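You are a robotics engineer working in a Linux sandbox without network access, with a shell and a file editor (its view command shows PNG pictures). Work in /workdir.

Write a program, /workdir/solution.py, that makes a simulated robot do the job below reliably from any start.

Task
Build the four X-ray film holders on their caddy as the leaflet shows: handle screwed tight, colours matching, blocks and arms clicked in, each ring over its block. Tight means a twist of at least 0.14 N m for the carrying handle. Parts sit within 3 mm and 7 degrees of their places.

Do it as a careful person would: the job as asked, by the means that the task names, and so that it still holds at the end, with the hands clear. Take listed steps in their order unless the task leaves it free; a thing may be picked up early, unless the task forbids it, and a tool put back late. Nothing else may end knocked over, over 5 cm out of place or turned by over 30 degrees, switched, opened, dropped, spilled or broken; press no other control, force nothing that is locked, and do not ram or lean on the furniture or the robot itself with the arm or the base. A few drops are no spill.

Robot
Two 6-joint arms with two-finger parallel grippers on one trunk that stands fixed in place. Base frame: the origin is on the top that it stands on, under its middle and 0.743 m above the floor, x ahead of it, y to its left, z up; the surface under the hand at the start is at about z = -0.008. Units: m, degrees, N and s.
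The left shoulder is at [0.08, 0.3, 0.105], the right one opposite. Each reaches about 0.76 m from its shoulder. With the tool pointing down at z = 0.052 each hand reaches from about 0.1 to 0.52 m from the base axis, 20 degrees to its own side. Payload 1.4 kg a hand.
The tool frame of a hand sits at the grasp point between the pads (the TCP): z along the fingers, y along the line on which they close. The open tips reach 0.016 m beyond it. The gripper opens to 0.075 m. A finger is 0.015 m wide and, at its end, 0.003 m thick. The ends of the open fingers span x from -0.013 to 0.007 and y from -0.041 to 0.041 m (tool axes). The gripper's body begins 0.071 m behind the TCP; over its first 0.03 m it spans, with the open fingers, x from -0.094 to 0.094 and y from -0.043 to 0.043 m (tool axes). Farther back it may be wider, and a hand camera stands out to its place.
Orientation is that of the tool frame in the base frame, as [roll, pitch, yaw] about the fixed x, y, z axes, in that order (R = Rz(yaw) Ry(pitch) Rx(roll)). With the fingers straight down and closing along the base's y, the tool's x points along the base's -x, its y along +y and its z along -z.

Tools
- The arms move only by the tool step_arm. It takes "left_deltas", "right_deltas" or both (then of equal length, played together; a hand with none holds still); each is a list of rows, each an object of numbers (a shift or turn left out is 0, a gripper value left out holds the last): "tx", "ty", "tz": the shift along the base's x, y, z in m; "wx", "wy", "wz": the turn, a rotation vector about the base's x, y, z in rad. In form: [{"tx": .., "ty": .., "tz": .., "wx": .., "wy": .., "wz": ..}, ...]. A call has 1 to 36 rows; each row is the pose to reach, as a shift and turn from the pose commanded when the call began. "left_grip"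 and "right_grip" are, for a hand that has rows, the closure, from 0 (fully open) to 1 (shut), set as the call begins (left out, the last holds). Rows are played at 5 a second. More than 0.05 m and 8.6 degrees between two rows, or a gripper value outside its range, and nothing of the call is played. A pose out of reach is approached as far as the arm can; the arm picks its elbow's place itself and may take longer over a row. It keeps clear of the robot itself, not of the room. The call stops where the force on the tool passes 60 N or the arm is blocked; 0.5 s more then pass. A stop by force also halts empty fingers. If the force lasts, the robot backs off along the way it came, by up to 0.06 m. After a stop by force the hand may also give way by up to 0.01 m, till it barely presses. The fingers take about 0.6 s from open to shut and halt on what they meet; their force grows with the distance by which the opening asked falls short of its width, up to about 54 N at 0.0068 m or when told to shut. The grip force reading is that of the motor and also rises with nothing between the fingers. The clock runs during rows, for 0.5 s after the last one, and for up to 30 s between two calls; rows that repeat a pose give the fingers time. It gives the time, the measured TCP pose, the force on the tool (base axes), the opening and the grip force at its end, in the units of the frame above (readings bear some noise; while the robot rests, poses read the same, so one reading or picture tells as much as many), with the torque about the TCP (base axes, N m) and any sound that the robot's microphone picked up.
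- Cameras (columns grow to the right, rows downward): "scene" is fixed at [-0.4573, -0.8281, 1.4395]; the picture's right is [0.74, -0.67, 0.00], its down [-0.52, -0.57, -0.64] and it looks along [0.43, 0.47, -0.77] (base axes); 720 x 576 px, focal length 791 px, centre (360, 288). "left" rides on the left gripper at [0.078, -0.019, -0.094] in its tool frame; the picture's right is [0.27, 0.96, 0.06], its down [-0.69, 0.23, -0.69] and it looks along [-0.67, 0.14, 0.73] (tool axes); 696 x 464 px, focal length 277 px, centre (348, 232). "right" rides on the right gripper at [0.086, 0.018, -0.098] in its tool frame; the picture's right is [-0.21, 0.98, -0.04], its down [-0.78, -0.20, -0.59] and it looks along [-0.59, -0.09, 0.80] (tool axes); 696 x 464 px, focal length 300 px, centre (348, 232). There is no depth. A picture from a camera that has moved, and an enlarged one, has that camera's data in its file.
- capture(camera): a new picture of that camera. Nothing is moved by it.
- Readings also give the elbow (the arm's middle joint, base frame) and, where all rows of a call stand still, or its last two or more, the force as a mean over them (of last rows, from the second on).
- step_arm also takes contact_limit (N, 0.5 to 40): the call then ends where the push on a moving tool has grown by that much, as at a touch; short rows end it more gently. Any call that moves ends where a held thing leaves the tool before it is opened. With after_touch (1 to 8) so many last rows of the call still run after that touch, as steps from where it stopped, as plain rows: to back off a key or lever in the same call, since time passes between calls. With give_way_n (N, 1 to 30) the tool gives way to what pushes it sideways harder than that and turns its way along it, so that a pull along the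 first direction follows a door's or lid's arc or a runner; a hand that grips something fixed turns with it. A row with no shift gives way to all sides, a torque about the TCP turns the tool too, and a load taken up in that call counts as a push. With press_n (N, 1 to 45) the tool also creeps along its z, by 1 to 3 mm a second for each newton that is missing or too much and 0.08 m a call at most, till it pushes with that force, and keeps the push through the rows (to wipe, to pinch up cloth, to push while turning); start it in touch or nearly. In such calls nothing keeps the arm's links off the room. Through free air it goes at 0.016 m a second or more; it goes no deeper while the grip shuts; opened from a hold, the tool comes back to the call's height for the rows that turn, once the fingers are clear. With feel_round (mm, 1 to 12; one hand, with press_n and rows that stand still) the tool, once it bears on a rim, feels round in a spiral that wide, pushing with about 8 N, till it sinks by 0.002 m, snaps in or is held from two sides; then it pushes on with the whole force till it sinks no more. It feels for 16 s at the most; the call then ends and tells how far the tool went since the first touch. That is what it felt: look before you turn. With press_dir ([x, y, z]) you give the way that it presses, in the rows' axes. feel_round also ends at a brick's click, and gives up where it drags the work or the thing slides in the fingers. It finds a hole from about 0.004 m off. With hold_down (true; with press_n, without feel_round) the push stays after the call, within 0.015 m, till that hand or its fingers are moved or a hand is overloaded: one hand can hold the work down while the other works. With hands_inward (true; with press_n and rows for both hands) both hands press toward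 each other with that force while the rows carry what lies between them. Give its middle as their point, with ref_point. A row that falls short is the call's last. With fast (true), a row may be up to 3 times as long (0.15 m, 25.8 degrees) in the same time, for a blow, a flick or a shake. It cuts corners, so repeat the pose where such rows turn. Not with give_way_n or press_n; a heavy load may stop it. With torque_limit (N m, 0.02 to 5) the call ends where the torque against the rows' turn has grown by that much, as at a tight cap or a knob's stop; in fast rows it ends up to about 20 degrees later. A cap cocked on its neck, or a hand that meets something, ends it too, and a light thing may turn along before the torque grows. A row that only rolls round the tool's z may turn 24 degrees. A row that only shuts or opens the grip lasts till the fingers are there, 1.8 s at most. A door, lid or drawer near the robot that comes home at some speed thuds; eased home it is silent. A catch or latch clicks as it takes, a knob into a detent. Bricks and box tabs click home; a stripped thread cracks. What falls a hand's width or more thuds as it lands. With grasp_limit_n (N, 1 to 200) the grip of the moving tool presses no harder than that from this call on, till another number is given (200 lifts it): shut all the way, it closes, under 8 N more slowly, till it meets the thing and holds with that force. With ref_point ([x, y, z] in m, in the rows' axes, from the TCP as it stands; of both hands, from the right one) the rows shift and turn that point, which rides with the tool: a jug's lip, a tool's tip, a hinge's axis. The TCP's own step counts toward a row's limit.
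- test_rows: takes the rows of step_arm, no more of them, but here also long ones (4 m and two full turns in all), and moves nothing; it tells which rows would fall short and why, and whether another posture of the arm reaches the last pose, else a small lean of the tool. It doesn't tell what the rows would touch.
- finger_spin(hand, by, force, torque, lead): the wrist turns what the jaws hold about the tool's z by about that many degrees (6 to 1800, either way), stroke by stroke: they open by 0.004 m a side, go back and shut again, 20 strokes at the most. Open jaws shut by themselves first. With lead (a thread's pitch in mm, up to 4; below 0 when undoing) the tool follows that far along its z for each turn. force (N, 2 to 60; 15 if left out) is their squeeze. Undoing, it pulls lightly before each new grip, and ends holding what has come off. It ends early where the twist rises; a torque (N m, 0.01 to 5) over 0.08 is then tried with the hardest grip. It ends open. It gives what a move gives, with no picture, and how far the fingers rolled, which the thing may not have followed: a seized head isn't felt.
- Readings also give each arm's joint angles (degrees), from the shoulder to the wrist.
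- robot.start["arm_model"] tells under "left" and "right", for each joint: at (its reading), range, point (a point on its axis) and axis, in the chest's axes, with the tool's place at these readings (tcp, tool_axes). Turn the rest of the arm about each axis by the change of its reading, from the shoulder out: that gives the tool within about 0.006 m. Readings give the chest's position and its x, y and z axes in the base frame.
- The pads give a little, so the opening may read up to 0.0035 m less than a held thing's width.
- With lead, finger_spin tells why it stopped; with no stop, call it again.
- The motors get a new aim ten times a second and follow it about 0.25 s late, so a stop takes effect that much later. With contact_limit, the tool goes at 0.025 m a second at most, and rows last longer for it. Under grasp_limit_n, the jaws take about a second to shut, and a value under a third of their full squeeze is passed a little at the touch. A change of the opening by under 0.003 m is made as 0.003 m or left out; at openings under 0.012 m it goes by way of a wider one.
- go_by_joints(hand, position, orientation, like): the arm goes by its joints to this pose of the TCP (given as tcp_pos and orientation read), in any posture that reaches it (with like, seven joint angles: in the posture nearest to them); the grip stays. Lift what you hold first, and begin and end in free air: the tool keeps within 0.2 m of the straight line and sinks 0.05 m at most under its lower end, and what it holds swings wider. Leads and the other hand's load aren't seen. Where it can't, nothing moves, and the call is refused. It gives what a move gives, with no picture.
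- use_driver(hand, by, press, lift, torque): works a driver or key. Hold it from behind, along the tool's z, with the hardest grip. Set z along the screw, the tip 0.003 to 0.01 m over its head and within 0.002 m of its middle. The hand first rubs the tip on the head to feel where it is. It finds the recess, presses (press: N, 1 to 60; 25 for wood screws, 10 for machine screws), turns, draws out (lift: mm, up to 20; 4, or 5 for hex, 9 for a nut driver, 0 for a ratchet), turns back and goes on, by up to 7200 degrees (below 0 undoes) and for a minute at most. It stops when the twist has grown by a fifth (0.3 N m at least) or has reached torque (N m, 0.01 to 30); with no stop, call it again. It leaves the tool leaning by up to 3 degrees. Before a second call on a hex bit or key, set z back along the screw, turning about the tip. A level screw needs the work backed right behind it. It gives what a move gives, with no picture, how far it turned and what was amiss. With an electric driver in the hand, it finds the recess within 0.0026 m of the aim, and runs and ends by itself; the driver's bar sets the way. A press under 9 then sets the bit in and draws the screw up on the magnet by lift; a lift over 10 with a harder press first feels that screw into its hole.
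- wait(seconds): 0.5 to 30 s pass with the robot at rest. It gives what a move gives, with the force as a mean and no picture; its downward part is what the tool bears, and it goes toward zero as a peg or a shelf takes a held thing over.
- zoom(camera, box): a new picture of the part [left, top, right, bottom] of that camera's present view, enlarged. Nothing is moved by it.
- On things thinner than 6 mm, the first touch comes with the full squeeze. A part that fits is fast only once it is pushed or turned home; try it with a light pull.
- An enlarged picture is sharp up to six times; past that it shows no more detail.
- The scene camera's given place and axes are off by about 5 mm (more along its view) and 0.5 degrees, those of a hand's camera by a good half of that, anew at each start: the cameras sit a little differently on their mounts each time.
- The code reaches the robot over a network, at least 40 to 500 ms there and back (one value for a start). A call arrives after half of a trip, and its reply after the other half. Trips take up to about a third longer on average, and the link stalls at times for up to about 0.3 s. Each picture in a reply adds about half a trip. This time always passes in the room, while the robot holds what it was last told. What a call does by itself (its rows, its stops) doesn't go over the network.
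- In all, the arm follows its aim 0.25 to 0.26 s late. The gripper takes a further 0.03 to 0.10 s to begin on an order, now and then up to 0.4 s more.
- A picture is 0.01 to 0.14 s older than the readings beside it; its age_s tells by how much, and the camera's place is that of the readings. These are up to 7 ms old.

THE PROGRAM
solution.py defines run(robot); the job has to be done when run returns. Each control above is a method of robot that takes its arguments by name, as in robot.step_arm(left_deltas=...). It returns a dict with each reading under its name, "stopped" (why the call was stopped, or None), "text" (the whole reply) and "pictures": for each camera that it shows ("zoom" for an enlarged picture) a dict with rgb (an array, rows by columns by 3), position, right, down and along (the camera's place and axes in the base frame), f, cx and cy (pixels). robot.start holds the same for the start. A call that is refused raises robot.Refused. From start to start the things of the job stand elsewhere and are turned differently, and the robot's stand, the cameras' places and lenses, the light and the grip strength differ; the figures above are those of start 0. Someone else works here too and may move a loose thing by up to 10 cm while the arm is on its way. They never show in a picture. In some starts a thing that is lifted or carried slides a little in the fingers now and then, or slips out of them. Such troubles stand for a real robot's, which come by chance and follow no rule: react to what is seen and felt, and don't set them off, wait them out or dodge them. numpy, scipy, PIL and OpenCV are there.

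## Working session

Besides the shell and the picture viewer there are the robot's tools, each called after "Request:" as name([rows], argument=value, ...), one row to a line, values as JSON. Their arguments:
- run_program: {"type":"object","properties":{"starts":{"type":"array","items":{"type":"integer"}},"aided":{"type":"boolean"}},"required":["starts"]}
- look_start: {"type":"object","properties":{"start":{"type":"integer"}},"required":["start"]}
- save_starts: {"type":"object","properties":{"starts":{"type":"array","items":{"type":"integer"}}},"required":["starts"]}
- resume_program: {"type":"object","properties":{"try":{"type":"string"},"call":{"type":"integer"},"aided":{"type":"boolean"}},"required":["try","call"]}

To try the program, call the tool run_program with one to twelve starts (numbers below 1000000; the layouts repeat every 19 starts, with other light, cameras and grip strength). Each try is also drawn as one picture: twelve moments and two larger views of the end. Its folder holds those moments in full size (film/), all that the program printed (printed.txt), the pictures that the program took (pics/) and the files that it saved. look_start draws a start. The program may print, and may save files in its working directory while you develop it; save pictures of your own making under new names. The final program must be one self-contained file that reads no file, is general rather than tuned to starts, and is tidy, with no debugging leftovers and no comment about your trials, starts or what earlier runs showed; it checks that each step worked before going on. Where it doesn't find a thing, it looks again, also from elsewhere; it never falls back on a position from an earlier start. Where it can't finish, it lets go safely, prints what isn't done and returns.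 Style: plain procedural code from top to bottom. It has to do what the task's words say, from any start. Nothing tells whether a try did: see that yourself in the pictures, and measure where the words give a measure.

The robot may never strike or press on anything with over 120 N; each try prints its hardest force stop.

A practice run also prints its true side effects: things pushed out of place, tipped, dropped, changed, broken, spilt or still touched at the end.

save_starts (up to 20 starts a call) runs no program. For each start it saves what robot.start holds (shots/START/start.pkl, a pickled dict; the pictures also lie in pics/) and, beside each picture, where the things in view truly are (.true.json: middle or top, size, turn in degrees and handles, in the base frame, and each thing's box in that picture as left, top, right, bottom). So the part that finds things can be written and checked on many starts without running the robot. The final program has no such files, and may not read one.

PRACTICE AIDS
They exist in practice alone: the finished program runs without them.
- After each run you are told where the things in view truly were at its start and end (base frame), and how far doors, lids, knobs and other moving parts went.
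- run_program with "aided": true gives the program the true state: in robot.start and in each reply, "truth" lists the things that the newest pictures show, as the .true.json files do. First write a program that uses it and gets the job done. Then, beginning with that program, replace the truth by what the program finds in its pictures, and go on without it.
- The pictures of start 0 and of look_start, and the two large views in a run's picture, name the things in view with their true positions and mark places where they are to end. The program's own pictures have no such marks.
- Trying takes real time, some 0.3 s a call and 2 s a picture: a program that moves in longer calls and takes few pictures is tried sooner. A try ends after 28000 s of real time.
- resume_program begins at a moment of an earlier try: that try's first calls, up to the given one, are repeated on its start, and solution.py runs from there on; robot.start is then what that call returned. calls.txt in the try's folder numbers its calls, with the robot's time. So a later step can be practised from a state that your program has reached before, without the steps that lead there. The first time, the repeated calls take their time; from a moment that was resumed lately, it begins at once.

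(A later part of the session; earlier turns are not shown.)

```bash
cd /workdir/dev/src; cat 30_vision.py 40_room.py 50_motion.py
```

```text
# ---------------------------------------------------------------- pictures

HUES = {"red": 0, "yellow": 48, "green": 130, "blue": 218}


def prepared(shot, camera):
    """A picture with its camera's pose, brightness and colour coordinates."""
    rgb = cv2.GaussianBlur(shot["rgb"].astype(np.float32), (0, 0), 0.9)
    few = rgb[::6, ::6].reshape(-1, 3)
    plain = few[np.ptp(few, axis=1) < 0.35 * few.max(1)]
    if len(plain) > 100:
        rgb *= (plain.mean() / plain.mean(0)) ** 0.7
    r, g, b = cv2.split(rgb)
    layers = cv2.merge([r - (g + b) / 2, (g - b) * 0.866, np.maximum(np.maximum(r, g), b), (r + g + b) / 3])
    return dict(layers=layers, camera=camera, f=shot["f"], centre=np.array([shot["cx"], shot["cy"]]) - 0.5,
                size=np.array(rgb.shape[1::-1]))


def colour_of(layers, hue):
    """Chroma along a hue, and the saturation of that hue alone."""
    c, s = np.cos(hue * DEG), np.sin(hue * DEG)
    chroma = layers[..., 0] * c + layers[..., 1] * s
    astray = np.abs(layers[..., 1] * c - layers[..., 0] * s)
    pure = chroma - 2.5 * np.maximum(astray - 0.3 * chroma, 0)
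    return chroma, np.maximum(pure, 0) / (layers[..., 2] + 8)


def project(picture, points):
    """Pixels and depths of points."""
    local = place(inv(picture["camera"]), points)
    depth = np.maximum(local[..., 2], 1e-4)
    return local[..., :2] / depth[..., None] * picture["f"] + picture["centre"], depth


def in_frame(picture, pixels, border=0):
    return ((pixels >= border) & (pixels <= picture["size"] - 1 - border)).all(-1)


def sight_line(picture, pixels):
    flat = (np.asarray(pixels, float) - picture["centre"]) / picture["f"]
    return unit(np.concatenate([flat, np.ones_like(flat[..., :1])], -1)) @ picture["camera"][:3, :3].T


def sample(image, pixels):
    pixels = pixels.astype(np.float32)
    return cv2.remap(image, pixels[..., 0], pixels[..., 1], cv2.INTER_LINEAR, borderMode=cv2.BORDER_REPLICATE)


def hidden(eye, points, screens, tones=None):
    """Which points lie behind one of the screens (body, pose, swell), or before one of their own tone."""
    covered = np.zeros(len(points), bool)
    rays = points - eye
    reach = norm(rays)
    for body, T, swell in screens:
        aside = norm(np.cross(rays, place(T, body["middle"]) - eye)) / reach
        near = np.flatnonzero(~covered & (aside < body["radius"] + 2 * swell))
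        if len(near):
            back = inv(T)
            entry = ray_entry(body, place(back, eye), place(back, points[near]), swell)
            blocked = entry < (1 - (1.5 * MM + swell) / reach[near])[:, None]
            if tones is not None:
                blocked |= np.isfinite(entry) & (tones[near, None] == body["tones"])
            covered[near] = blocked.any(1)
    return covered


def outline(picture, body, T, screens, most=500):
    """The body's edge points that the picture shows: indices, outward directions, which are creases."""
    eye = picture["camera"][:3, 3]
    rays = unit(body["at"] - place(inv(T), eye))
    facing = -np.einsum("nkc,nc->nk", body["normals"], rays)
    tones = body["tones"][body["owner"]]
    sharp = np.einsum("nc,nc->n", body["normals"][:, 0], body["normals"][:, 1]) < 0.3
    crease = (facing.min(1) > 0.15) & sharp & (tones == "steel")
    index = np.flatnonzero(((facing[:, 0] * facing[:, 1] < 0) | crease) & (tones != "unseen"))
    index = index[in_frame(picture, project(picture, place(T, body["at"][index]))[0], 3)]
    index = index[::len(index) // most + 1]
    outward = unit(np.cross(body["along"][index], rays[index]))
    outward *= np.where(np.einsum("nc,nc->n", outward, body["normals"][index].sum(1)) < 0, -1, 1)[:, None]
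    beside = place(T, body["at"][index] + 0.4 * MM * outward)
    seen = ~hidden(eye, beside, [(body, T, 0.0)] + screens, np.where(crease[index], "", tones[index]))
    return index[seen], outward[seen], crease[index[seen]]


def edge_profiles(picture, body, T, screens, reach, coloured_only=False):
    """Along the normal of each visible edge point, how much the picture looks like that edge."""
    index, outward, crease = outline(picture, body, T, screens)
    tones = body["tones"][body["owner"][index]]
    hue = np.array([HUES.get(tone, -1) for tone in tones], float)
    if coloured_only and (hue >= 0).sum() > 12:
        index, outward, crease, tones, hue = (a[hue >= 0] for a in (index, outward, crease, tones, hue))
    if len(index) < 6:
        return None
    points = body["at"][index]
    pixels, depth = project(picture, place(T, points))
    tangent = project(picture, place(T, points + 1e-4 * body["along"][index]))[0] - pixels
    normal = unit(tangent[:, ::-1] * [1, -1] + 1e-12)
    away = project(picture, place(T, points + 1e-4 * outward))[0] - pixels
    normal *= np.where((normal * away).sum(1) < 0, -1, 1)[:, None]
    grain = np.median(depth) / picture["f"]
    half = int(np.clip(reach / grain, 3, 70))
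    steps = np.arange(-half - 3, half + 4)
    strip = pixels[:, None] + steps[:, None] * normal[:, None]
    sideways = normal[:, None, ::-1] * [1.5, -1.5]
    layers = sum(sample(picture["layers"], strip + k * sideways) for k in (-1, 0, 1)) / 3
    chroma, purity = colour_of(layers, hue[:, None])
    chroma_drop = np.maximum(chroma[:, 2:-4] - chroma[:, 4:-2], 0)
    inner, outer = purity[:, :-6], purity[:, 6:]
    border = np.clip((inner - 1.3 * outer - 0.02) / 0.15, 0, 1) * np.clip((inner - 0.08) / 0.14, 0, 1)
    change = layers[:, 2:-4] - layers[:, 4:-2]
    contrast = np.where((tones == "white")[:, None], np.maximum(change[..., 3], 0),
                        norm(change * [0.5, 0.5, 0, 1]))
    slope = np.where(hue[:, None] >= 0, chroma_drop, contrast)
    strength = np.where(hue[:, None] >= 0, border * slope / (slope + 6), slope ** 2 / (slope ** 2 + 25))
    before, here, after = slope[:, :-2], slope[:, 1:-1], slope[:, 2:]
    peak = (here >= before) & (here > after)
    where = steps[4:-4] + 0.5 * (after - before) / np.where(peak, 2 * here - before - after, np.inf)
    return dict(picture=picture, points=points, pixels=pixels, normal=normal, where=where, grain=grain, half=half,
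                strength=strength[:, 1:-1] * peak, tones=tones, crease=crease, owner=body["owner"][index])


def edge_errors(edges, T, width):
    """Each edge point's distance in pixels from its likeliest edge, its weight, and its slopes by a nudge."""
    picture = edges["picture"]
    points = place(T, edges["points"])
    pixels, depth = project(picture, points)
    gaps = edges["where"] - ((pixels - edges["pixels"]) * edges["normal"]).sum(1)[:, None]
    merit = edges["strength"] / (1 + (gaps / width) ** 2) ** 2
    best = (np.arange(len(gaps)), merit.argmax(1))
    lean = -((pixels - picture["centre"]) * edges["normal"]).sum(1)
    slope = np.c_[edges["normal"] * picture["f"], lean] / depth[:, None] @ picture["camera"][:3, :3].T
    return gaps[best], merit[best], np.c_[slope, np.cross(points - T[:3, 3], slope)]


def fit(views, body, T, reach, doubt, prior=None):
    """Moves a body until its edges lie on those in the views, each a picture and its screens.

    doubt gives how far the pose may lie from the prior, as six nudges. Returns the pose, the
    share of the outline that was found, and the information that the pictures hold on the pose."""
    prior = T if prior is None else prior
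    stiffness = np.diag(1 / np.asarray(doubt, float) ** 2)
    reaches = [reach]
    while reaches[-1] > 1.0 * MM:
        reaches.append(reaches[-1] * 0.6)
    for reach in reaches + [reaches[-1]]:
        found = [edge_profiles(picture, body, T, screens, reach, reach > 2.5 * MM) for picture, screens in views]
        found = [edges for edges in found if edges]
        if not found:
            return T, 0.0, np.zeros((6, 6))
        for narrowing in (1.0, 0.7, 0.5, 0.35):
            information, pull = np.zeros((6, 6)), np.zeros(6)
            for edges in found:
                width = max(edges["half"] * narrowing, 1.3)
                gap, weight, slope = edge_errors(edges, T, width)
                weight = weight / (1.5 + 0.5 * width) ** 2
                information += slope.T @ (slope * weight[:, None])
                pull += slope.T @ (gap * weight)
            T = nudged(T, np.linalg.solve(information + stiffness, pull - stiffness @ offset(T, prior)))
    hits = []
    for edges in found:
        gap, weight, _ = edge_errors(edges, T, max(2.0, 0.5 * MM / edges["grain"]))
        hits.append(weight[~edges["crease"]] > 0.15)
    return T, np.concatenate(hits).mean(), information


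# ---------------------------------------------------------------- the room

FAR = 30 * MM           # gaps are not told apart beyond this
TRAVEL_GAP = 10 * MM


def add_thing(name, body, T, **facts):
    S["things"][name] = dict(name=name, body=body, T=T, **facts)
    return S["things"][name]


def arm_bulk(hand, links=(1, 2, 3, 6)):
    frames = link_frames(hand, S[hand]["q"])
    return [(LINK_BULK[k], frames[k]) for k in links]


def standing(skip=()):
    """Body and pose of everything whose place is known."""
    return [(t["body"], t["T"]) for t in S["things"].values() if t["T"] is not None and t["name"] not in skip]


def gaps_to(obstacles, centres, radii):
    """The least gap between each set of balls and the obstacles."""
    least = np.full(len(centres), FAR)
    flat, radii = centres.reshape(-1, 3), np.broadcast_to(radii, centres.shape[:2]).ravel()
    order = np.argsort(flat[:, 2] - radii)
    flat, radii, owner = flat[order], radii[order], order // centres.shape[1]
    bottoms = flat[:, 2] - radii
    for body, T in obstacles:
        count = np.searchsorted(bottoms, place(T, body["points"])[:, 2].max() + FAR)
        apart = flat[:count] - place(T, body["middle"])
        near = np.flatnonzero(np.einsum("nc,nc->n", apart, apart) < (body["radius"] + radii[:count] + FAR) ** 2)
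        if len(near):
            local = place(inv(T), flat[near]).astype(np.float32)
            gap = np.full(len(near), np.inf)
            for low, high in zip(body["low"].astype(np.float32), body["high"].astype(np.float32)):
                out = np.maximum(low - local, local - high)
                beyond = np.maximum(out, 0)
                deepest = np.maximum(np.maximum(out[:, 0], out[:, 1]), out[:, 2])
                gap = np.minimum(gap, np.sqrt(np.einsum("nc,nc->n", beyond, beyond)) + np.minimum(deepest, 0))
            np.minimum.at(least, owner[near], gap - radii[near])
    return least


def tool_balls(hand, opening, load=None):
    """The hand's balls, the larger the farther they lie from the fingertips, and those of a load (body, pose)."""
    balls = hand_balls(hand, opening)
    balls[:, 3] += 0.03 * norm(balls[:, :3] - 0.01 * Z)
    if load is not None:
        carried = body_balls(load[0])
        balls = np.r_[balls, np.c_[place(load[1], carried[:, :3]), carried[:, 3]]]
    return balls


def clearance(hand, q, balls, obstacles):
    """For each posture, the least gap between the arm and the obstacles or its own upper arm."""
    if len(q) > 500:
        return np.concatenate([clearance(hand, q[i:i + 500], balls, obstacles) for i in range(0, len(q), 500)])
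    frames = link_frames(hand, q)
    parts = [(k, b + [0, 0, 0, 8 * MM]) for k, b in LINK_BALLS.items()] + [(6, balls)]
    centres = np.concatenate([place(frames[k], b[:, :3]) for k, b in parts], 1)
    gaps = gaps_to(obstacles, centres, np.concatenate([b[:, 3] for _, b in parts]))
    by_arm = place(inv(frames[1]) @ frames[6], balls[:, :3])
    by_arm[..., 2] -= np.clip(by_arm[..., 2], -0.1, UPPER_ARM)
    return np.minimum(gaps, (norm(by_arm) - balls[:, 3]).min(-1, initial=1) - 0.06)


def postures(hand, T):
    """Joint angles for tool poses, and how much room each leaves to the joints' ends and to a straight elbow."""
    q = inverse(hand, T)
    return q, joint_room(hand, q - S[hand]["offsets"])


def effort(a, b):
    """About the seconds that a move between two postures takes."""
    return norm((a - b) * [2.2, 2.0, 1.6, 1.4, 1.4, 1.3])


def floor_under(points, skip=()):
    """The height of the table, the board or the caddy under each point."""
    height = np.full(len(points), -1.0)
    for name in {"table", "board", "caddy"} - set(skip):
        body, T = S["things"][name]["body"], S["things"][name]["T"]
        local = place(inv(T), points)[:, :2]
        over = ((local > body["low"][0, :2]) & (local < body["high"][0, :2])).all(1)
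        height = np.where(over, np.maximum(height, T[2, 3]), height)
    return height


def route(hand, goal, balls, obstacles):
    """Postures to pass on a clear way to the goal, or None."""
    start = S[hand]["q"]
    ends = np.minimum(clearance(hand, np.array([start, goal]), balls, obstacles) - 1.5 * MM, TRAVEL_GAP)

    def clear(a, b):
        a, b = np.broadcast_arrays(np.atleast_2d(a), np.atleast_2d(b))
        good = np.ones(len(a), bool)
        for spacing in (0.5, 0.07):
            legs = [np.linspace(a[i], b[i], int(effort(a[i], b[i]) / spacing) + 3)[1:-1] for i in np.flatnonzero(good)]
            if legs:
                q, leg = np.concatenate(legs), np.repeat(np.flatnonzero(good), [len(l) for l in legs])
                need = np.minimum(ends[0] + 0.02 * effort(q, start), ends[1] + 0.02 * effort(q, goal))
                good[leg[clearance(hand, q, balls, obstacles) < np.minimum(need, TRAVEL_GAP + 4 * MM)]] = False
        return good

    if clear(start, goal)[0]:
        return [goal]
    trees = [[[start]], [[goal]]]
    for spread in (0.15, 0.3, 0.15, 0.5, 0.3, 0.7):
        for tree, other in (trees, trees[::-1]):
            stems = [tree[i] for i in DICE.integers(len(tree), size=60)]
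            roots = np.array([stem[-1] for stem in stems])
            lifted = inverse(hand, raised(forward(hand, roots), DICE.uniform(0.01, 0.1, 60)))
            lifted = np.where(np.isnan(lifted).any(1, keepdims=True), roots - [0, 0.1, 0.1, 0.15, 0, 0], lifted)
            pull = DICE.uniform(-0.5, 0.8, (60, 1)).clip(0) * (other[0][0] - roots)
            tips = lifted + pull + spread * DICE.uniform(0, 1, (60, 1)) * DICE.normal([0, -0.5, -0.5, -0.5, 0, 0], 1, (60, 6))
            usable = np.flatnonzero(joint_room(hand, tips - S[hand]["offsets"]) > 0)[:30]
            tree += [stems[i] + [tips[i]] for i in usable[clear(roots[usable], tips[usable])]]
        ways = [a + b[::-1] for a in trees[0] for b in trees[1]]
        joints = [(a[-1], b[-1]) for a in trees[0] for b in trees[1]]
        lengths = np.array([effort(np.array(w[1:]), np.array(w[:-1])).sum() + 0.2 * len(w) for w in ways])
        order = np.argsort(lengths * DICE.uniform(1, 1 + spread, len(ways)))
        for batch in (order[:12], order[12:60]):
            if len(batch):
                open_ways = batch[clear(*np.array([joints[i] for i in batch]).swapaxes(0, 1))]
                if len(open_ways):
                    return ways[min(open_ways, key=lambda i: lengths[i])][1:]
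    return None


# ---------------------------------------------------------------- moving

FULL_OPENING = 0.075
TRAIL = np.array([0.6, 1.0, 1.0, 0.8, 0.8, 0.7]) * DEG      # how far a free joint may rest from its command


def read_arms(reply):
    S["reply"] = reply
    for hand in HANDS:
        arm = S[hand]
        arm["motors"] = read_joints(hand, reply)
        arm["q"] = arm["motors"] + slip(hand, arm["motors"]) - BACKLASH * arm["heading"]
        arm["opening"] = reply[hand + "_opening"]


def tool_pose(hand):
    return forward(hand, S[hand]["q"])


def play(hand, path, opening=None, **options):
    """Plays postures as rows. Returns the last reply."""
    arm = S[hand]
    path = np.array(path)
    path = path - slip(hand, path - slip(hand, path))
    if opening is not None:
        options[hand + "_grip"] = float(np.clip(1 - opening / FULL_OPENING, 0, 1))
    for first in range(0, len(path), 36):
        piece = path[first:first + 36]
        rows = offset(pose_as_read(hand, piece), pose_as_read(hand, arm["command"]))
        for step in np.diff(np.r_[[arm["command"]], piece], axis=0):
            arm["heading"] = np.clip(arm["heading"] + step / (0.5 * DEG), -1, 1)
        options[hand + "_deltas"] = [dict(zip(("tx", "ty", "tz", "wx", "wy", "wz"), row)) for row in rows.tolist()]
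        read_arms(S["robot"].step_arm(**options))
        arm["command"] = arm["motors"] if S["reply"]["stopped"] else piece[-1]
        if S["reply"]["stopped"]:
            break
    return S["reply"]


def commanded(hand):
    return S[hand]["command"] + slip(hand, S[hand]["command"])


def paced(hand, corners, step):
    """Postures along a way from the commanded one, slowing toward each corner."""
    path, a = [], commanded(hand)
    for b in corners:
        fine = np.linspace(a, b, 41)
        T = forward(hand, fine)
        moves = offset(T[1:], T[:-1])
        load = np.maximum(norm(moves[:, :3]) / step, norm(moves[:, 3:]) / (8 * DEG))
        load = np.r_[0, np.cumsum(np.maximum(load, np.abs(b - a).max() / 40 / (10 * DEG)))]
        marks = np.linspace(0, load[-1], int(load[-1]) + 2)[1:]
        marks = np.r_[0.4 * marks[0], marks[:-1], marks[-1] - 0.3 * marks[0], marks[-1]]
        path += [a + (b - a) * share for share in np.interp(marks, load, np.linspace(0, 1, 41))]
        a = b
    return path


def rest_in_air(hand):
    """In free air the command lies close to the reading; a wider gap means that the arm was held up."""
    arm = S[hand]
    behind = arm["command"] - arm["motors"]
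    if S["reply"]["stopped"] or np.abs(behind).max() > 6 * DEG:
        raise Setback("the %s arm did not get where it was sent" % hand)
    arm["command"] = arm["motors"] + np.clip(behind, -TRAIL, TRAIL)


def moving_balls(hand, opening=None):
    held = S[hand]["held"]
    return tool_balls(hand, S[hand]["opening"] if opening is None else opening, held and (held["body"], held["in_hand"]))


def in_the_way(hand, skip=()):
    return standing(skip) + arm_bulk(OTHER[hand])


def travel(hand, goal, opening=None):
    """Goes to a posture through free air."""
    balls = np.r_[moving_balls(hand), moving_balls(hand, opening)] if opening else moving_balls(hand)
    corners = route(hand, goal, balls, in_the_way(hand))
    if corners is None:
        raise Setback("no clear way for the %s arm" % hand)
    play(hand, paced(hand, corners, 0.035), opening)
    rest_in_air(hand)


def resting_posture(hand):
    return np.array([0.3 * np.sign(S[hand]["base"][1, 3]), -0.15, -0.15, 1.1, 0, 0])


def park(hand):
    if effort(S[hand]["q"], resting_posture(hand)) > 0.4:
        travel(hand, resting_posture(hand))
```

```bash
cd /workdir/dev/src; cat 60_look.py 65_calib.py 75_start.py
```

```text
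# ---------------------------------------------------------------- looking

def camera_pose(shot):
    axes = np.array([shot["right"], shot["down"], shot["along"]]).T
    return pose(shot["position"], Rotation.from_matrix(axes).as_matrix())


def lens(hand, q=None):
    """The hand camera's wide view, without a picture."""
    return dict(S[hand]["lens"], camera=forward(hand, S[hand]["q"] if q is None else q) @ S[hand]["mount"])


def photograph(hand, points=None, margin=0.0):
    """A picture from a hand camera, enlarged round the points if some are given."""
    view, enlargement = lens(hand), 1
    if points is not None:
        pixels, depth = project(view, points)
        rim = margin * view["f"] / np.median(depth)
        low, high = np.clip([pixels.min(0) - rim, pixels.max(0) + rim], 0, view["size"])
        enlargement = min((view["size"] / (high - low + 1)).min(), 6)
    if enlargement < 1.15:
        return prepared(S["robot"].capture(camera=hand)["pictures"][hand], view["camera"])
    span = view["size"] / enlargement
    corner = np.clip((low + high - span) / 2, 0, view["size"] - span)
    frame = [int(round(v)) for v in np.r_[corner, corner + span]]
    return prepared(S["robot"].zoom(camera=hand, box=frame)["pictures"]["zoom"], view["camera"])


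def screens_for(hand, skip=(), q=None, swell=1.5 * MM):
    """Everything that may hide a thing from a hand's camera."""
    frames = link_frames(hand, S[hand]["q"] if q is None else q)
    screens = [(body, T, swell) for body, T in standing(tuple(skip) + ("table", "board", "unknown", "leaflet"))]
    screens += [(body, T, 0.0) for body, T in arm_bulk(OTHER[hand]) + [(LINK_BULK[1], frames[1])]]
    screens.append((shape(finger_solids(S[hand]["opening"] / MM), 1.0, 1.0), frames[6], 1.2 * MM))
    held = S[hand]["held"]
    if held and held["name"] not in skip:
        screens.append((held["body"], frames[6] @ held["in_hand"], 1.0 * MM))
    return screens


def viewpoints(hand, target, distances, slopes, count=4000):
    """Reachable postures whose camera has the target in the free half of its picture."""
    view = dict(S[hand]["lens"], camera=pose())
    rays = sight_line(view, DICE.uniform([0.35, 0.18], [0.65, 0.32], (count, 2)) * view["size"])
    aim = Rotation.from_rotvec(unit(np.cross(rays, Z)) * np.arccos(rays[:, 2:])).as_matrix()
    heading, roll = DICE.uniform(-np.pi, np.pi, (2, count))
    cameras = (pose(target) @ turn(Z, heading) @ turn(Y, (90 + DICE.uniform(*slopes, count)) * DEG)
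               @ turn(Z, roll) @ pose(-DICE.uniform(*distances, (count, 1)) * Z, aim))
    q, room = postures(hand, cameras @ inv(S[hand]["mount"]))
    return q[room > 3 * DEG]


def take_turn(hand):
    park(OTHER[hand])


def go_to_first(hand, candidates):
    """Goes to the first of the postures that has room round it and a way to it."""
    roomy = candidates[clearance(hand, candidates, moving_balls(hand), in_the_way(hand)) > TRAVEL_GAP]
    for q in roomy[:4]:
        try:
            travel(hand, q)
            return True
        except Setback as setback:
            print(setback)
    return False


def go_and_see(hand, target, distances, slopes):
    take_turn(hand)
    q = viewpoints(hand, target, distances, slopes)
    return go_to_first(hand, q[np.argsort(effort(q, S[hand]["q"]))])


def nearer_hand(point):
    return min(HANDS, key=lambda hand: norm(point - S[hand]["base"][:3, 3]))


def colour_mask(picture, colour):
    purity = colour_of(picture["layers"], HUES[colour])[1]
    return (purity > np.clip(np.percentile(purity[::8, ::8], 80) + 0.14, 0.2, 0.34)).astype(np.uint8)


def coloured_points(body, count):
    """Points on a body's coloured solids, and their colours."""
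    index = np.flatnonzero(np.isin(body["tones"][body["owner"]], list(HUES)))
    index = np.random.default_rng(0).permutation(index)[:count]
    return body["at"][index], body["tones"][body["owner"][index]]


def colour_distances(picture, colours):
    return {c: cv2.distanceTransform(1 - colour_mask(picture, c), cv2.DIST_L2, 3) for c in set(colours)}


def off_colour(picture, distances, points, colours, T, limit):
    """For each pose, how far the points lie from patches of their colours, on average."""
    pixels, depth = project(picture, place(T, points))
    inside = in_frame(picture, pixels)
    column, row = np.clip(pixels + 0.5, 0, picture["size"] - 1).astype(int).transpose(2, 0, 1)
    far = np.zeros(depth.shape)
    for colour, image in distances.items():
        far[:, colours == colour] = image[row[:, colours == colour], column[:, colours == colour]]
    return np.where(inside, np.minimum(far * depth / picture["f"], limit), 0.7 * limit).mean(1)


def annealed(cost, T, spread, rounds=8):
    """The pose of least cost near T, by ever narrower random tries."""
    for k in range(rounds):
        tries = np.r_[[T], nudged(T, DICE.normal(size=(400, 6)) * spread * 0.68 ** k)]
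        T = tries[cost(tries).argmin()]
    return T


def search_caddy(picture, T, span, swing):
    """The pose within span and swing of T that puts the caddy's pockets on their colours."""
    points, colours = coloured_points(S["things"]["caddy"]["body"], 64)
    distances = colour_distances(picture, colours)
    steps = np.arange(-span, span + MM, 0.012)
    grid = np.array(list(itertools.product(steps, steps, [0], [0], [0], np.arange(-swing, swing + DEG, 10 * DEG))))
    tries = nudged(T, grid)
    T = tries[off_colour(picture, distances, points, colours, tries, 0.025).argmin()]
    return annealed(lambda tries: off_colour(picture, distances, points, colours, tries, 0.012), T,
                    [0.008, 0.008, 0.01, 0.03, 0.03, 0.06])


# ---------------------------------------------------------------- calibration

# Rows: nudge of the arm's foot, nudge of the camera, joint offsets, joint give per metre of lever.
ARM_USUAL = np.array([[0, 0, -MM, 0, -0.85 * DEG, 0], [0] * 6, [0, 0, 0.5 * DEG, 0, 0, 0],
                      np.array([0, -1.6, 0.2, -3, -3, 0]) * DEG])
ARM_DOUBT = np.array([[10 * MM, 3 * MM, 2 * MM, 0.3 * DEG, 0.5 * DEG, 0], [2 * MM, 2 * MM, 4 * MM] + [0.3 * DEG] * 3,
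                      np.array([0.6, 0.4, 0.5, 2.5, 1.2, 2]) * DEG, np.array([0, 0.5, 0.8, 1.1, 2, 0.5]) * DEG])
USUAL_SCALE, SCALE_DOUBT = 0.97, 0.04


def whitening(information, shift, swing):
    """The matrix that turns a pose's error into independent errors of size one."""
    spread = np.linalg.inv(information + np.eye(6)) + np.diag(np.repeat([shift, swing], 3) ** 2)
    return np.linalg.inv(np.linalg.cholesky(spread))


def set_arm_errors(hand, values):
    foot, camera, offsets, give = ARM_USUAL + ARM_DOUBT * values.reshape(4, 6)
    arm = S[hand]
    arm.update(base=nudged(arm["nominal base"], foot), mount=nudged(arm["nominal mount"], camera),
               offsets=offsets, give=give)


def set_up_arm(hand, start):
    """Reads the arm's build, and finds its fingers in the first picture."""
    model, shot = start["arm_model"][hand], start["pictures"][hand]
    foot = pose(np.add(start["chest position"], [*model["point"][0][:2], model["point"][1][2]]))
    limits = np.sort(angles_of(hand, np.array(model["range"]).T), 0)
    useful = np.array([[-125, -180, -62, -180, -75, -180], [125, 180, 180, 180, 75, 180]]) * DEG
    S[hand] = {"nominal base": foot, "base": foot, "limits": np.clip(limits, *useful), "held": None,
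               "heading": np.zeros(6)}
    motors = read_joints(hand, start)
    picture = prepared(shot, inv(pose_as_read(hand, motors)) @ camera_pose(shot))
    fingers = shape(finger_solids(start[hand + "_opening"] / MM), 1.0)
    fits = [fit([(picture, [])], fingers, pose(shift * MM), 5 * MM, [3 * MM] * 3 + [0.003] * 3, pose())
            for shift in np.array([(0, 0, 0), (3, 0, 3), (-3, 0, -3), (0, 4, 0), (0, -4, 0)])]
    T, share, information = max(fits, key=lambda found: found[1])
    S[hand].update({"nominal mount": picture["camera"], "command": motors,
                    "lens": {key: picture[key] for key in ("f", "centre", "size")},
                    "fingers seen": (inv(picture["camera"]) @ T, whitening(information * (share > 0.85), 0.4 * MM, 0.1))})
    set_arm_errors(hand, np.zeros(24))


def sighting(hand, picture, T, information):
    arm = S[hand]
    return dict(hand=hand, motors=arm["motors"] - BACKLASH * arm["heading"], scale=S["scale"],
                seen=inv(picture["camera"]) @ T, weights=whitening(information, 0.35 * MM, 0.07 * DEG))


def calibrate(sightings, caddy):
    """Sets both arms' errors so that all sightings agree. Returns the caddy's pose, the kit's scale and the worst misfit."""
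    def caddy_and_scale(values):
        return nudged(caddy, np.r_[values[48:51], 0, 0, values[51]]), USUAL_SCALE + SCALE_DOUBT * values[52]

    def misfits(values):
        T, scale = caddy_and_scale(values)
        rows = [values]
        for hand, errors in zip(HANDS, values[:48].reshape(2, 24)):
            set_arm_errors(hand, errors)
            seen, weights = S[hand]["fingers seen"]
            rows.append(weights @ offset(S[hand]["mount"] @ seen, pose()))
            own = [s for s in sightings if s["hand"] == hand]
            if own:
                motors, seen, weights, scales = (np.array([s[k] for s in own]) for k in ("motors", "seen", "weights", "scale"))
                seen[:, :3, 3] *= scale / scales[:, None]
                found = forward(hand, motors + slip(hand, motors)) @ S[hand]["mount"] @ seen
                rows.append(np.einsum("nij,nj->ni", weights, offset(found, T)).ravel())
        return np.concatenate(rows)

    values = least_squares(misfits, np.zeros(53), method="lm", xtol=1e-5).x
    worst = np.abs(misfits(values)).max()
    return (*caddy_and_scale(values), worst)


# ---------------------------------------------------------------- taking stock

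def keep_above(height):
    """Keeps the arms above a height for as long as it isn't known what stands on the table."""
    add_thing("unknown", bulk(((-2000, 2000), (-2000, 2000), (-300, 0))), None if height is None else pose(height * Z))


def set_up(robot):
    S.update(robot=robot, things={}, scale=USUAL_SCALE)
    for hand in HANDS:
        set_up_arm(hand, robot.start)
        foot = bulk(((-50, 50), (-110, 110), (-20, 8)), ((-50, 50), (-50, 50), (0, 150)))
        add_thing(hand + " foot", foot, pose(S[hand]["base"][:3, 3] * [1, 1, 0]))
    read_arms(robot.start)
    add_thing("mast", bulk(((-54, 54), (-54, 54), (-20, 65)), ((-200, 32), (-32, 32), (0, 700))), pose())
    add_thing("table", bulk(((-2000, 2000), (-2000, 2000), (-300, 0))), pose())
    add_thing("leaflet", bulk(((0, 200), (-290, 290), (-10, 315))), pose([0.46, 0.03, 0]) @ turn(Y, 30 * DEG))
    add_thing("caddy", shape(caddy_solids(), S["scale"]), None)
    keep_above(0.145)
    for hand in HANDS:
        play(hand, paced(hand, [S[hand]["q"] - [0, 0.2, 0.1, 0, 0, 0]], 0.035))
    for hand in HANDS:
        park(hand)


def sight_caddy(hand, guess, span, views):
    """Finds the caddy in the hand's camera. Returns the sighting and the pose, or None."""
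    body, wide = S["things"]["caddy"]["body"], photograph(hand)
    screens, doubt = screens_for(hand, ["caddy"]), [0.03] * 3 + [0.2] * 3
    T, share, _ = fit([(wide, screens)], body, search_caddy(wide, guess, span, 30 * DEG), 8 * MM, doubt)
    if share < 0.6:
        return None
    close = photograph(hand, place(T, body["points"]), 4 * MM)
    T, share, information = fit([(close, screens)], body, T, 3 * MM, doubt)
    if share < 0.8:
        return None
    seen = sighting(hand, close, T, information)
    views.append((wide, seen))
    return seen, T


def calibrate_on_caddy(sightings, views, count, distances):
    """Adds sightings of the caddy from postures as different as can be, and calibrates the arms on them."""
    caddy = S["things"]["caddy"]
    for hand in sorted(HANDS, key=lambda h: -effort(S[h]["q"], resting_posture(h))):
        take_turn(hand)
        been = [s["motors"] for s in sightings if s["hand"] == hand]
        for attempt in range(count + 8):
            if sum(s["hand"] == hand for s in sightings) >= count:
                break
            sure = caddy["T"] is not None and attempt < count + 2
            guess = caddy["T"] if sure else pose([0.33, 0.05, 0.015] + attempt * 0.01 * DICE.normal(size=3) * [1, 2, 0])
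            q = viewpoints(hand, guess[:3, 3], distances if sure else (0.3, 0.38), (40, 90), 8000)
            novelty = np.min([effort(q, other) for other in been], 0) if been else 0
            if not go_to_first(hand, q[np.argsort(0.15 * effort(q, S[hand]["q"]) - novelty)]):
                continue
            been.append(S[hand]["q"])
            found = sight_caddy(hand, guess, 0.11 if sure else 0.2, views)
            if found:
                level = pose(found[1][:3, 3]) @ turn(Z, np.arctan2(found[1][1, 0], found[1][0, 0]))
                sightings.append(found[0])
                caddy["T"], S["scale"], misfit = calibrate(sightings, level)
                if misfit > 8:
                    del sightings[:-1]
                    caddy["T"], S["scale"], _ = calibrate(sightings, level)
                caddy["body"] = shape(caddy_solids(), S["scale"])
                read_arms(S["reply"])
    if len(sightings) < 2 * count:
        raise Setback("the caddy was not seen well enough")


def recalled(wide, seen):
    """An earlier picture as a view, with its camera's place as it is known now."""
    hand = seen["hand"]
    q = seen["motors"] + slip(hand, seen["motors"])
    return dict(wide, camera=lens(hand, q)["camera"]), screens_for(hand, q=q)


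def on_caddy(x, y, z):
    return S["things"]["caddy"]["T"] @ pose(np.array([x, y, z]) * S["scale"] * MM)


def lay_out_board(views):
    """Places the table, the board with its stands and the leaflet, going by the caddy."""
    scale = S["scale"]
    board = shape([("unseen", box((-150, 150), (-400, 400), (-BOARD_THICK, 0))),
                   ("unseen", np.r_[np.subtract(PIN_AT, BOARD_AT), 0] + square(0, 2.5, (0, 12)))], scale, 1.0)
    add_thing("board", board, on_caddy(*BOARD_AT, -CADDY_THICK))
    S["things"]["table"]["T"] = on_caddy(0, 0, -CADDY_THICK - BOARD_THICK)
    for k, (x, y) in enumerate(STANDS_AT):
        T = on_caddy(x, y, STAND_HIGH - CADDY_THICK) @ turn(Z, np.sign(y) * 90 * DEG)
        add_thing("stand %d" % k, shape(stand_solids(), scale), T)
    sheet = shape([("white", box((0, 1), (-206, 206), (0, 298)))], 1.0)
    guess = on_caddy(*BOARD_AT, -CADDY_THICK) @ pose([0.162, 0, -0.003]) @ turn(Y, 30 * DEG)
    doubt = [0.01, 0.05, 0.001, 0.001, 0.01, 0.03]
    T, share, _ = max((fit(views, sheet, guess @ pose(y * Y), 0.02, doubt, guess) for y in (-0.03, 0, 0.03)), key=lambda f: f[1])
    half, front = (214, -3) if share > 0.6 else (255, -12)
    add_thing("leaflet", bulk(((front, 200), (-half, half), (-10, 310))), T if share > 0.6 else guess)


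def make_parts():
    """Builds the parts' bodies at the kit's scale, keeping what is known of their places."""
    makers = {"block": block_solids, "arm": arm_solids, "ring": ring_solids}
    kit = [("handle", "handle", None, handle_solids())]
    kit += [("%s %s" % (colour, kind), kind, colour, make(colour)) for kind, make in makers.items() for colour in CORNER]
    for name, kind, colour, solids in kit:
        body = shape(solids, S["scale"])
        lying = np.r_[resting_turns(body), [pose()]]
        if kind == "arm":
            lying = np.r_[lying, turn(X, np.array([75, 105, -75, -105]) * DEG)]
        add_thing(name, body, S["things"].get(name, {}).get("T"), kind=kind, colour=colour, turns=spun(lying, 6))


def take_stock():
    """Calibrates the arms and finds the caddy, the board and all parts."""
    sightings, pictures = [], []
    calibrate_on_caddy(sightings, pictures, 3, (0.24, 0.36))
    views = [recalled(*picture) for picture in pictures]
    lay_out_board(views)
    make_parts()
    spots = table_spots(0.03)
    interest = np.exp(-norm((spots - S["things"]["board"]["T"][:3, 3]) / [0.3, 0.55, 1]) ** 4)
    for most in (4, 3, 4):
        for hand in sorted(HANDS, key=lambda h: -effort(S[h]["q"], resting_posture(h))):
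            if S["things"]["handle"]["T"] is None:
                find_handle(views, table_spots(0.004), [pose()])
            if missing_parts():
                survey(hand, spots, interest, most, views)
    keep_above(0.145 if S["things"]["handle"]["T"] is None else 0.05)
    calibrate_on_caddy(sightings, pictures, 5, (0.17, 0.3))
    lay_out_board([recalled(*picture) for picture in pictures] + views[6:])
    make_parts()
    keep_above(None)
```

```bash
cd /workdir/dev; cat src/70_find.py d_common.py d_stock.py; cat rp.py bench_find.py
```

```text
# ---------------------------------------------------------------- finding the parts

LOOSE_DOUBT = [10 * MM] * 3 + [0.25] * 3


def resting_turns(body):
    """The ways in which a body can lie on a flat top."""
    weights = [ConvexHull(c).volume * (3 if tone == "steel" else 1) for c, tone in zip(body["corners"], body["tones"])]
    middle = np.average([c.mean(0) for c in body["corners"]], axis=0, weights=weights)
    faces = ConvexHull(body["points"]).equations
    downs = []
    for face in faces:
        foot = middle - face[:3] * (face[:3] @ middle + face[3])
        if (faces[:, :3] @ foot + faces[:, 3]).max() < 0.1 * MM and all(face[:3] @ d < 0.99 for d in downs):
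            downs.append(face[:3])
    return np.array([pose(R=Rotation.align_vectors([-Z], [d])[0].as_matrix()) for d in downs])


def spun(turns, step):
    return (turn(Z, np.arange(0, 360, step) * DEG)[:, None] @ turns).reshape(-1, 4, 4)


def any_turn():
    return pose(R=Rotation.random(4000, random_state=0).as_matrix())


def patches(picture, colour):
    """The outlines of the patches of a colour that no known thing accounts for."""
    mask = colour_mask(picture, colour)
    known = np.zeros_like(mask)
    for body, T in standing() + [(h["body"], tool_pose(k) @ h["in_hand"]) for k in HANDS for h in [S[k]["held"]] if h]:
        for corners in (c for c, tone in zip(body["corners"], body["tones"]) if tone == colour):
            pixels, depth = project(picture, place(T, corners))
            if depth.min() > 0.02:
                hull = cv2.convexHull(pixels.round().astype(np.int32))
                cv2.fillConvexPoly(known, hull, 1)
                cv2.polylines(known, [hull], True, 1, int(3 + 4 * MM * picture["f"] / depth.min()))
    contours = cv2.findContours(mask & (1 - known), cv2.RETR_CCOMP, cv2.CHAIN_APPROX_NONE)
    return [c[:, 0].astype(float) for c, family in zip(contours[0], contours[1][0] if contours[0] else [])
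            if family[3] < 0 and cv2.contourArea(c) > 30]


def guesses(picture, part, contour, turns, count):
    """The likeliest poses of a part that shows as a patch, and how far each is off the patch."""
    body, eye = part["body"], picture["camera"][:3, 3]
    points, colours = coloured_points(body, 130)
    anchor = body["corners"][0] if part["kind"] == "arm" else body["points"]
    middle = (contour.min(0) + contour.max(0)) / 2
    ray = sight_line(picture, middle)
    floor = floor_under(np.array([eye + ray * (0.01 - eye[2]) / ray[2]]))[0]
    centre = place(turns, anchor.mean(0))
    height = floor + centre[:, 2] - place(turns, body["points"])[..., 2].min(1)
    aim = np.tile(middle, (len(turns), 1))
    for _ in range(2):
        rays = sight_line(picture, aim)
        T = pose(eye + rays * ((height - eye[2]) / rays[:, 2])[:, None] - centre) @ turns
        pixels = project(picture, place(T, anchor))[0]
        aim += middle - (pixels.min(1) + pixels.max(1)) / 2
    cost = off_colour(picture, colour_distances(picture, colours), points, colours, T, 6 * MM)
    short = np.argsort(cost)[:500]
    T, cost = T[short], cost[short]
    pixels, depth = project(picture, place(T, points))
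    rim = contour[::len(contour) // 32 + 1]
    squares = (pixels ** 2).sum(-1)[..., None] - 2 * pixels @ rim.T + (rim ** 2).sum(1)
    cost += np.minimum(np.sqrt(squares.min(1).clip(0)) * depth.mean() / picture["f"], 8 * MM).mean(1)
    chosen = []
    for i in np.argsort(cost)[:40 * count]:
        if len(chosen) < count and (not chosen or norm(offset(T[chosen], T[i])[:, 3:]).min() > 25 * DEG):
            chosen.append(i)
    return T[chosen], cost[chosen]


def likeness(views, body, T):
    """How well the views bear out a pose: the share of the outline found, lessened where much of it is hidden."""
    found = seen = whole = 0
    for picture, screens in views:
        edges = edge_profiles(picture, body, T, screens, MM)
        if edges:
            weight = edge_errors(edges, T, max(1.5, 0.4 * MM / edges["grain"]))[1][~edges["crease"]]
            wide = dict(picture, centre=picture["centre"] + 1e4, size=picture["size"] + 2e4)
            shown, full = (len(outline(*args, 5000)[0]) for args in ((picture, body, T, screens), (wide, body, T, [])))
            found, seen, whole = found + shown * (weight > 0.15).mean(), seen + shown, max(whole, full)
    return found / max(seen, 0.7 * whole, 1)


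def hover_of(body, T):
    """How far a body is above the table, the board or the caddy."""
    points = place(T, body["points"])
    shifts = np.array([X, -X, Y, -Y]) * 5 * MM
    return (points[:, 2] - np.min([floor_under(points + shift) for shift in shifts], 0)).min()


def best_fit(views, body, starts, reach, doubt=LOOSE_DOUBT):
    """The best pose fitted from several starts, its likeness, and that of the best different pose."""
    def tried(T, reach, prior):
        T = fit(views, body, T, reach, doubt, prior)[0]
        return likeness(views, body, T) * (hover_of(body, T) > -7 * MM), T, prior

    results = [tried(T, reach, T) for T in starts]
    for _ in range(10):
        score, T, prior = max(results, key=lambda result: result[0])
        if not 0.35 < score < 0.9:
            break
        shaken = nudged(T, DICE.normal(size=6) * np.minimum(doubt, [1.5 * MM] * 3 + [0.07] * 3))
        results.append(tried(shaken, DICE.choice([2.4, 4]) * MM, prior))
    score, T, _ = max(results, key=lambda result: result[0])
    return T, score, max([0] + [other for other, pose, _ in results if norm(offset(pose, T)[3:]) > 20 * DEG])


def missing_parts():
    return [t for t in S["things"].values() if t["T"] is None and all(S[hand]["held"] is not t for hand in HANDS)]


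def recognise(hand, wide, thorough=False):
    """Looks closely at each unexplained patch of colour that may be a missing part."""
    eye = wide["camera"][:3, 3]
    leaflet = S["things"]["leaflet"]
    for colour in {part.get("colour") for part in missing_parts()} & set(HUES):
        for contour in sorted(patches(wide, colour), key=len, reverse=True):
            ray = sight_line(wide, contour.mean(0))
            spot = eye + ray * (0.01 - eye[2]) / min(ray[2], -0.01)
            span = np.ptp(contour, axis=0).max() * project(wide, spot)[1] / wide["f"]
            if (ray[2] > -0.4 or norm(spot - eye) > 0.5 or not 0.012 < span < 0.2
                    or hidden(eye, spot[None], [(leaflet["body"], leaflet["T"], 0.0)])[0]):
                continue
            wanted = [part for part in missing_parts() if part.get("colour") == colour]
            options = [(part, *guesses(wide, part, contour, any_turn() if thorough else part["turns"], 8)) for part in wanted]
            for part, starts, costs in sorted(options, key=lambda option: option[2][0]):
                if costs[0] < 3.5 * MM:
                    close = photograph(hand, place(starts[costs < costs[0] + 0.7 * MM], part["body"]["points"]).reshape(-1, 3), 8 * MM)
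                    views = [(close, screens_for(hand))] + part.get("glimpse", [])
                    T, score, rival = best_fit(views, part["body"], starts, 5 * MM)
                    part["glimpse"] = views[:1] if score > 0.7 else []
                    if score > 0.78 and 1 - rival > 0.04 + 1.5 * (1 - score):
                        part.update(T=T, glimpse=[])
                        break


def edge_field(picture, screens):
    """At each pixel that the gripper leaves free, the doubled direction across the edges near it."""
    gx, gy = (cv2.Sobel(picture["layers"][..., 3], cv2.CV_32F, *order, scale=0.25) for order in ((1, 0), (0, 1)))
    field = cv2.merge([gx * gx - gy * gy, 2 * gx * gy]) / (gx * gx + gy * gy + 12)[..., None]
    grid = np.stack(np.meshgrid(*(np.arange(4, size, 8) for size in picture["size"])), -1)
    eye = picture["camera"][:3, 3]
    covered = hidden(eye, eye + 0.16 * sight_line(picture, grid.reshape(-1, 2)), screens).reshape(grid.shape[:2])
    covered = cv2.resize(cv2.dilate(covered.astype(np.float32), None), tuple(picture["size"]))
    return cv2.GaussianBlur(field, (0, 0), 1.5) * (1 - covered[..., None])


def handle_evidence(picture, field, T):
    """For each pose, how much the picture's edges follow the sides of the handle."""
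    profile = np.array([(2, 11.4), (22, 4.6), (42, 4.6), (62, 4.6), (82, 4.6), (117, 13.7), (123, 13.7), (129, 13.7)])
    heights, radii = profile.T * S["scale"] * MM
    middle = place(T, 0.06 * Z)
    near = np.flatnonzero(in_frame(picture, project(picture, middle)[0]) & (norm(middle - picture["camera"][:3, 3]) < 0.4))
    pixels, depth = project(picture, place(T[near], np.outer(heights, Z)))
    across = unit((pixels[:, -1:] - pixels[:, :1])[..., ::-1] * [1, -1] + 1e-9)
    doubled = np.stack([across[..., 0] ** 2 - across[..., 1] ** 2, 2 * across[..., 0] * across[..., 1]], -1)
    sides = []
    for side in (1, -1):
        at = pixels + side * across * (radii * picture["f"] / depth)[..., None]
        column, row = np.clip(at + 0.5, 0, picture["size"] - 1).astype(int).transpose(2, 0, 1)
        sides.append((field[row, column] * doubled).sum(-1) * in_frame(picture, at))
    evidence = np.zeros(len(T))
    evidence[near] = (np.minimum(*sides) + np.mean(sides, 0)).mean(1).clip(0) ** 2
    return evidence


def find_handle(views, spots, turns):
    """Searches the views for the handle at the spots and in each of the turns, then looks closely at the likeliest places."""
    part = S["things"]["handle"]
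    body, fields, starts = part["body"], [edge_field(*view) for view in views], []
    for R in turns:
        low = place(R, body["points"])[:, 2].min()
        T = pose(np.c_[spots[:, :2] - place(R, body["middle"])[:2], floor_under(spots) - low]) @ R
        evidence = sum(handle_evidence(picture, field, T) for (picture, _), field in zip(views, fields))
        for _ in range(8):
            best = evidence.argmax()
            starts.append((evidence[best], T[best]))
            evidence[norm(spots - spots[best]) < 0.012] = 0
    starts, doubt = [T for _, T in sorted(starts, key=lambda start: -start[0])[:16]], [6 * MM] * 3 + [0.08] * 3
    for _ in range(2):
        T, score, _ = best_fit(views, body, starts, 4 * MM, doubt)
        hand = nearer_hand(T[:3, 3])
        if score < 0.45 or not go_and_see(hand, place(T, body["middle"]), (0.2, 0.3), (40, 65)):
            return
        views.append((photograph(hand, place(T, body["points"]), 10 * MM), screens_for(hand)))
        T, score, _ = best_fit(views[::-1], body, [T], 4 * MM, doubt)
        if min(score, likeness(views[-1:], body, T)) > 0.62:
            part["T"] = T
            return


def table_spots(step):
    return np.array(list(itertools.product(np.arange(0.0, 0.68, step), np.arange(-0.6, 0.62, step), [0.01])))


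def covers(hand, q, spots):
    """For each posture, the spots that its camera sees well."""
    view = lens(hand, q)
    pixels = project(view, spots)[0] / view["size"]
    rays = spots - view["camera"][:, None, :3, 3]
    free = (pixels[..., 1] < 0.38 + 0.9 * (np.abs(pixels[..., 0] - 0.5) - 0.2).clip(0)) & (pixels[..., 1] > 0.08)
    return free & (np.abs(pixels[..., 0] - 0.5) < 0.44) & (norm(rays) < 0.42) & (rays[..., 2] < -0.55 * norm(rays))


def survey(hand, spots, interest, most, views):
    """Looks from up to so many places at the spots of most interest, until nothing is missing."""
    take_turn(hand)
    for _ in range(most):
        if not missing_parts():
            return
        own = interest * (norm(spots - S[hand]["base"][:3, 3]) < norm(spots - S[OTHER[hand]]["base"][:3, 3]) + 0.15)
        targets = spots[DICE.choice(len(spots), 6000, p=own / own.sum())]
        q = viewpoints(hand, targets, (0.2, 0.36), (45, 90), len(targets))
        q = q[clearance(hand, q, moving_balls(hand), in_the_way(hand)) > TRAVEL_GAP][:300]
        if go_to_first(hand, q[np.argsort(-(covers(hand, q, spots) @ own) / (8 + effort(q, S[hand]["q"])))]):
            wide = photograph(hand)
            recognise(hand, wide, thorough=interest.max() < 0.1)
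            views.append((wide, screens_for(hand)))
            interest[covers(hand, S[hand]["q"][None], spots)[0]] *= 0.2


# ---- dev only
import pickle,time,builtins,sys,os,traceback
_out=open('log.txt','w');_t0=time.time();U6=np.repeat([1000,57.3],3);np.set_printoptions(precision=2,suppress=True,linewidth=220)
def print(*a): builtins.print('%4.0f %4.0f %3d'%(time.time()-_t0,S.get('reply',{}).get('clock',0),S.get('calls',0)),*a,file=_out,flush=True)
_prep=prepared
def prepared(shot,cam):
    p=_prep(shot,cam);p['rgb']=shot['rgb'];p['n']=S.get('calls',0);return p
def overlay(pic,items,screens,tag):
    im=pic['rgb'][:,:,::-1].copy()
    for k,(body,T) in enumerate(items):
        i,o,c=outline(pic,body,T,screens+[(b,t,0.0) for j,(b,t) in enumerate(items) if j!=k],700)
        for u in project(pic,place(T,body['at'][i]))[0]: cv2.circle(im,(int(u[0]*8),int(u[1]*8)),7,(255,0,255),-1,cv2.LINE_AA,3)
    t='%d %s'%(pic['n'],tag);cv2.putText(im,t,(4,18),0,0.6,(0,0,0),3,cv2.LINE_AA);cv2.putText(im,t,(4,18),0,0.6,(0,255,255),1,cv2.LINE_AA)
    os.makedirs('ov',exist_ok=True);cv2.imwrite('ov/%04d.jpg'%pic['n'],im)
class Counted:
    def __init__(s,r): s.r=r;s.start=r.start;s.Refused=r.Refused
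    def __getattr__(s,n):
        def f(**k):
            S['calls']=S.get('calls',0)+1;r=getattr(s.r,n)(**k)
            if n in('capture','zoom'):
                h=k['camera'];S.setdefault('cams',{})[S['calls']]=(h,S[h]['q'],lens(h)['camera'],S[h]['opening'])
            return r
        return f
def checkpoint(tag):
    pickle.dump({k:v for k,v in S.items() if k!='robot'},open('S_%04d_%s.pkl'%(S['calls'],tag.replace(' ','_')),'wb'))
_bf=best_fit
def best_fit(views,body,starts,*a,**k):
    r=_bf(views,body,starts,*a,**k);n=[t['name'] for t in S['things'].values() if t['body'] is body]
    print('  fit',n,'%.2f %.2f'%r[1:],r[0][:3,3]*1000,'up',r[0][2,:3]);overlay(views[0][0],[(body,r[0])],views[0][1],'%s %.2f %.2f'%(n,r[1],r[2]));return r
_cal=calibrate
def calibrate(*a):
    r=_cal(*a);print('  cal',len(a[0]),r[0][:3,3]*1000,'%.4f %.1f'%r[1:]);return r
def compare(st):
    import json
    tr={t['name']:t for c in ('scene','left','right') for t in json.load(open(f'/workdir/shots/{st}/pics/000_{c}.true.json'))['things']}
    c=tr['holder caddy'];s=tr['film holder work board']['size'][0]/.8;G=pose(c['centre'][:2]+[c['foot_top_z'][0]+.015*s])@turn(Z,(c['yaw']+90)*DEG)@inv(S['things']['caddy']['T'])
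    print('scale',s,S['scale'])
    for n,t in tr.items():
        k=n.replace('aiming ','').replace('bite ','').replace('carrying ','');p=S['things'].get(k)
        if p and 'kind' in p: print(k,None if p['T'] is None else ((place(G@p['T'],p['body']['middle'])-t['centre'])*1000,round(np.arccos(p['T'][2,2])/DEG),t['tilt']))
def run(robot):
    set_up(Counted(robot));take_stock();checkpoint('stock');compare(int(os.getcwd().split('start')[-1]))
# replay helpers: load_run(dir, checkpoint glob) -> sets S, returns {call: picture loader}
exec(open('/workdir/dev/dv.py').read())
U=np.repeat([1000,57.3],3)
def load_run(d,which=-1):
    d='/workdir/runs/'+d;cps=sorted(glob.glob(d+'/S_*.pkl'));cams=pickle.load(open(cps[-1],'rb'))['cams']
    S.clear();S.update(pickle.load(open(cps[which] if isinstance(which,int) else [c for c in cps if which in c][0],'rb')))
    fs=sorted((f for f in glob.glob(d+'/pics/*.png') if '/000_' not in f),key=lambda f:int(f.split('/')[-1].split('_')[0]))
    return {n:(f,)+cams[n] for n,f in zip(sorted(cams)[-len(fs):],fs)}
def get(P,n):
    f,h,q,cam,op=P[n];p=load_png(f);p.update(camera=cam,h=h,n=n,wide='zoom' not in f);S[h].update(q=q,opening=op);S[OTHER[h]]['q']=resting_posture(OTHER[h]);return p
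exec(open('/workdir/dev/rp.py').read());os.makedirs('/tmp/w',exist_ok=True);os.chdir('/tmp/w');os.system('rm -rf ov');exec(open('/workdir/dev/d_common.py').read());_out=sys.stdout
for d in sys.argv[1:]:
    P=load_run(d);parts=[t for t in S['things'].values() if t.get('colour')];known={t['name']:t['T'] for t in parts}
    for t in parts: t['T']=None
    make_parts();parts=[t for t in S['things'].values() if t.get('colour')];res=[]
    for n in P:
        p=get(P,n)
        if p['wide']: W=p;continue
        c=[t for t in parts if known[t['name']] is not None and norm(project(p,place(known[t['name']],t['body']['middle']))[0]-p['size']/2)<130]
        if not c or p['f']<600: continue
        t=c[0];T0=known[t['name']];u=project(W,place(T0,[0,0,.008]))[0];cs=patches(W,t['colour'])
        if not cs: res.append('%d %s NOBLOB'%(n,t['name']));continue
        con=min(cs,key=lambda c:norm(c-u).min());st,co=guesses(W,t,con,t['turns'],8);T,sc,rv=_bf([(p,screens_for(p['h']))],t['body'],st,.005);e=norm(offset(T,T0)[3:])/DEG
        res.append('%d %s c%.1f %.2f %.2f%s'%(n,t['name'][0]+t['kind'][0],co[0]*1000,sc,rv,' e%.0f'%e if e>4 else ''))
        if sc<.8 or e>4: p['n']=n+1000*int(d.split('start')[1]);overlay(p,[(t['body'],T)],screens_for(p['h']),res[-1])
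    builtins.print(d,'; '.join(res))
```

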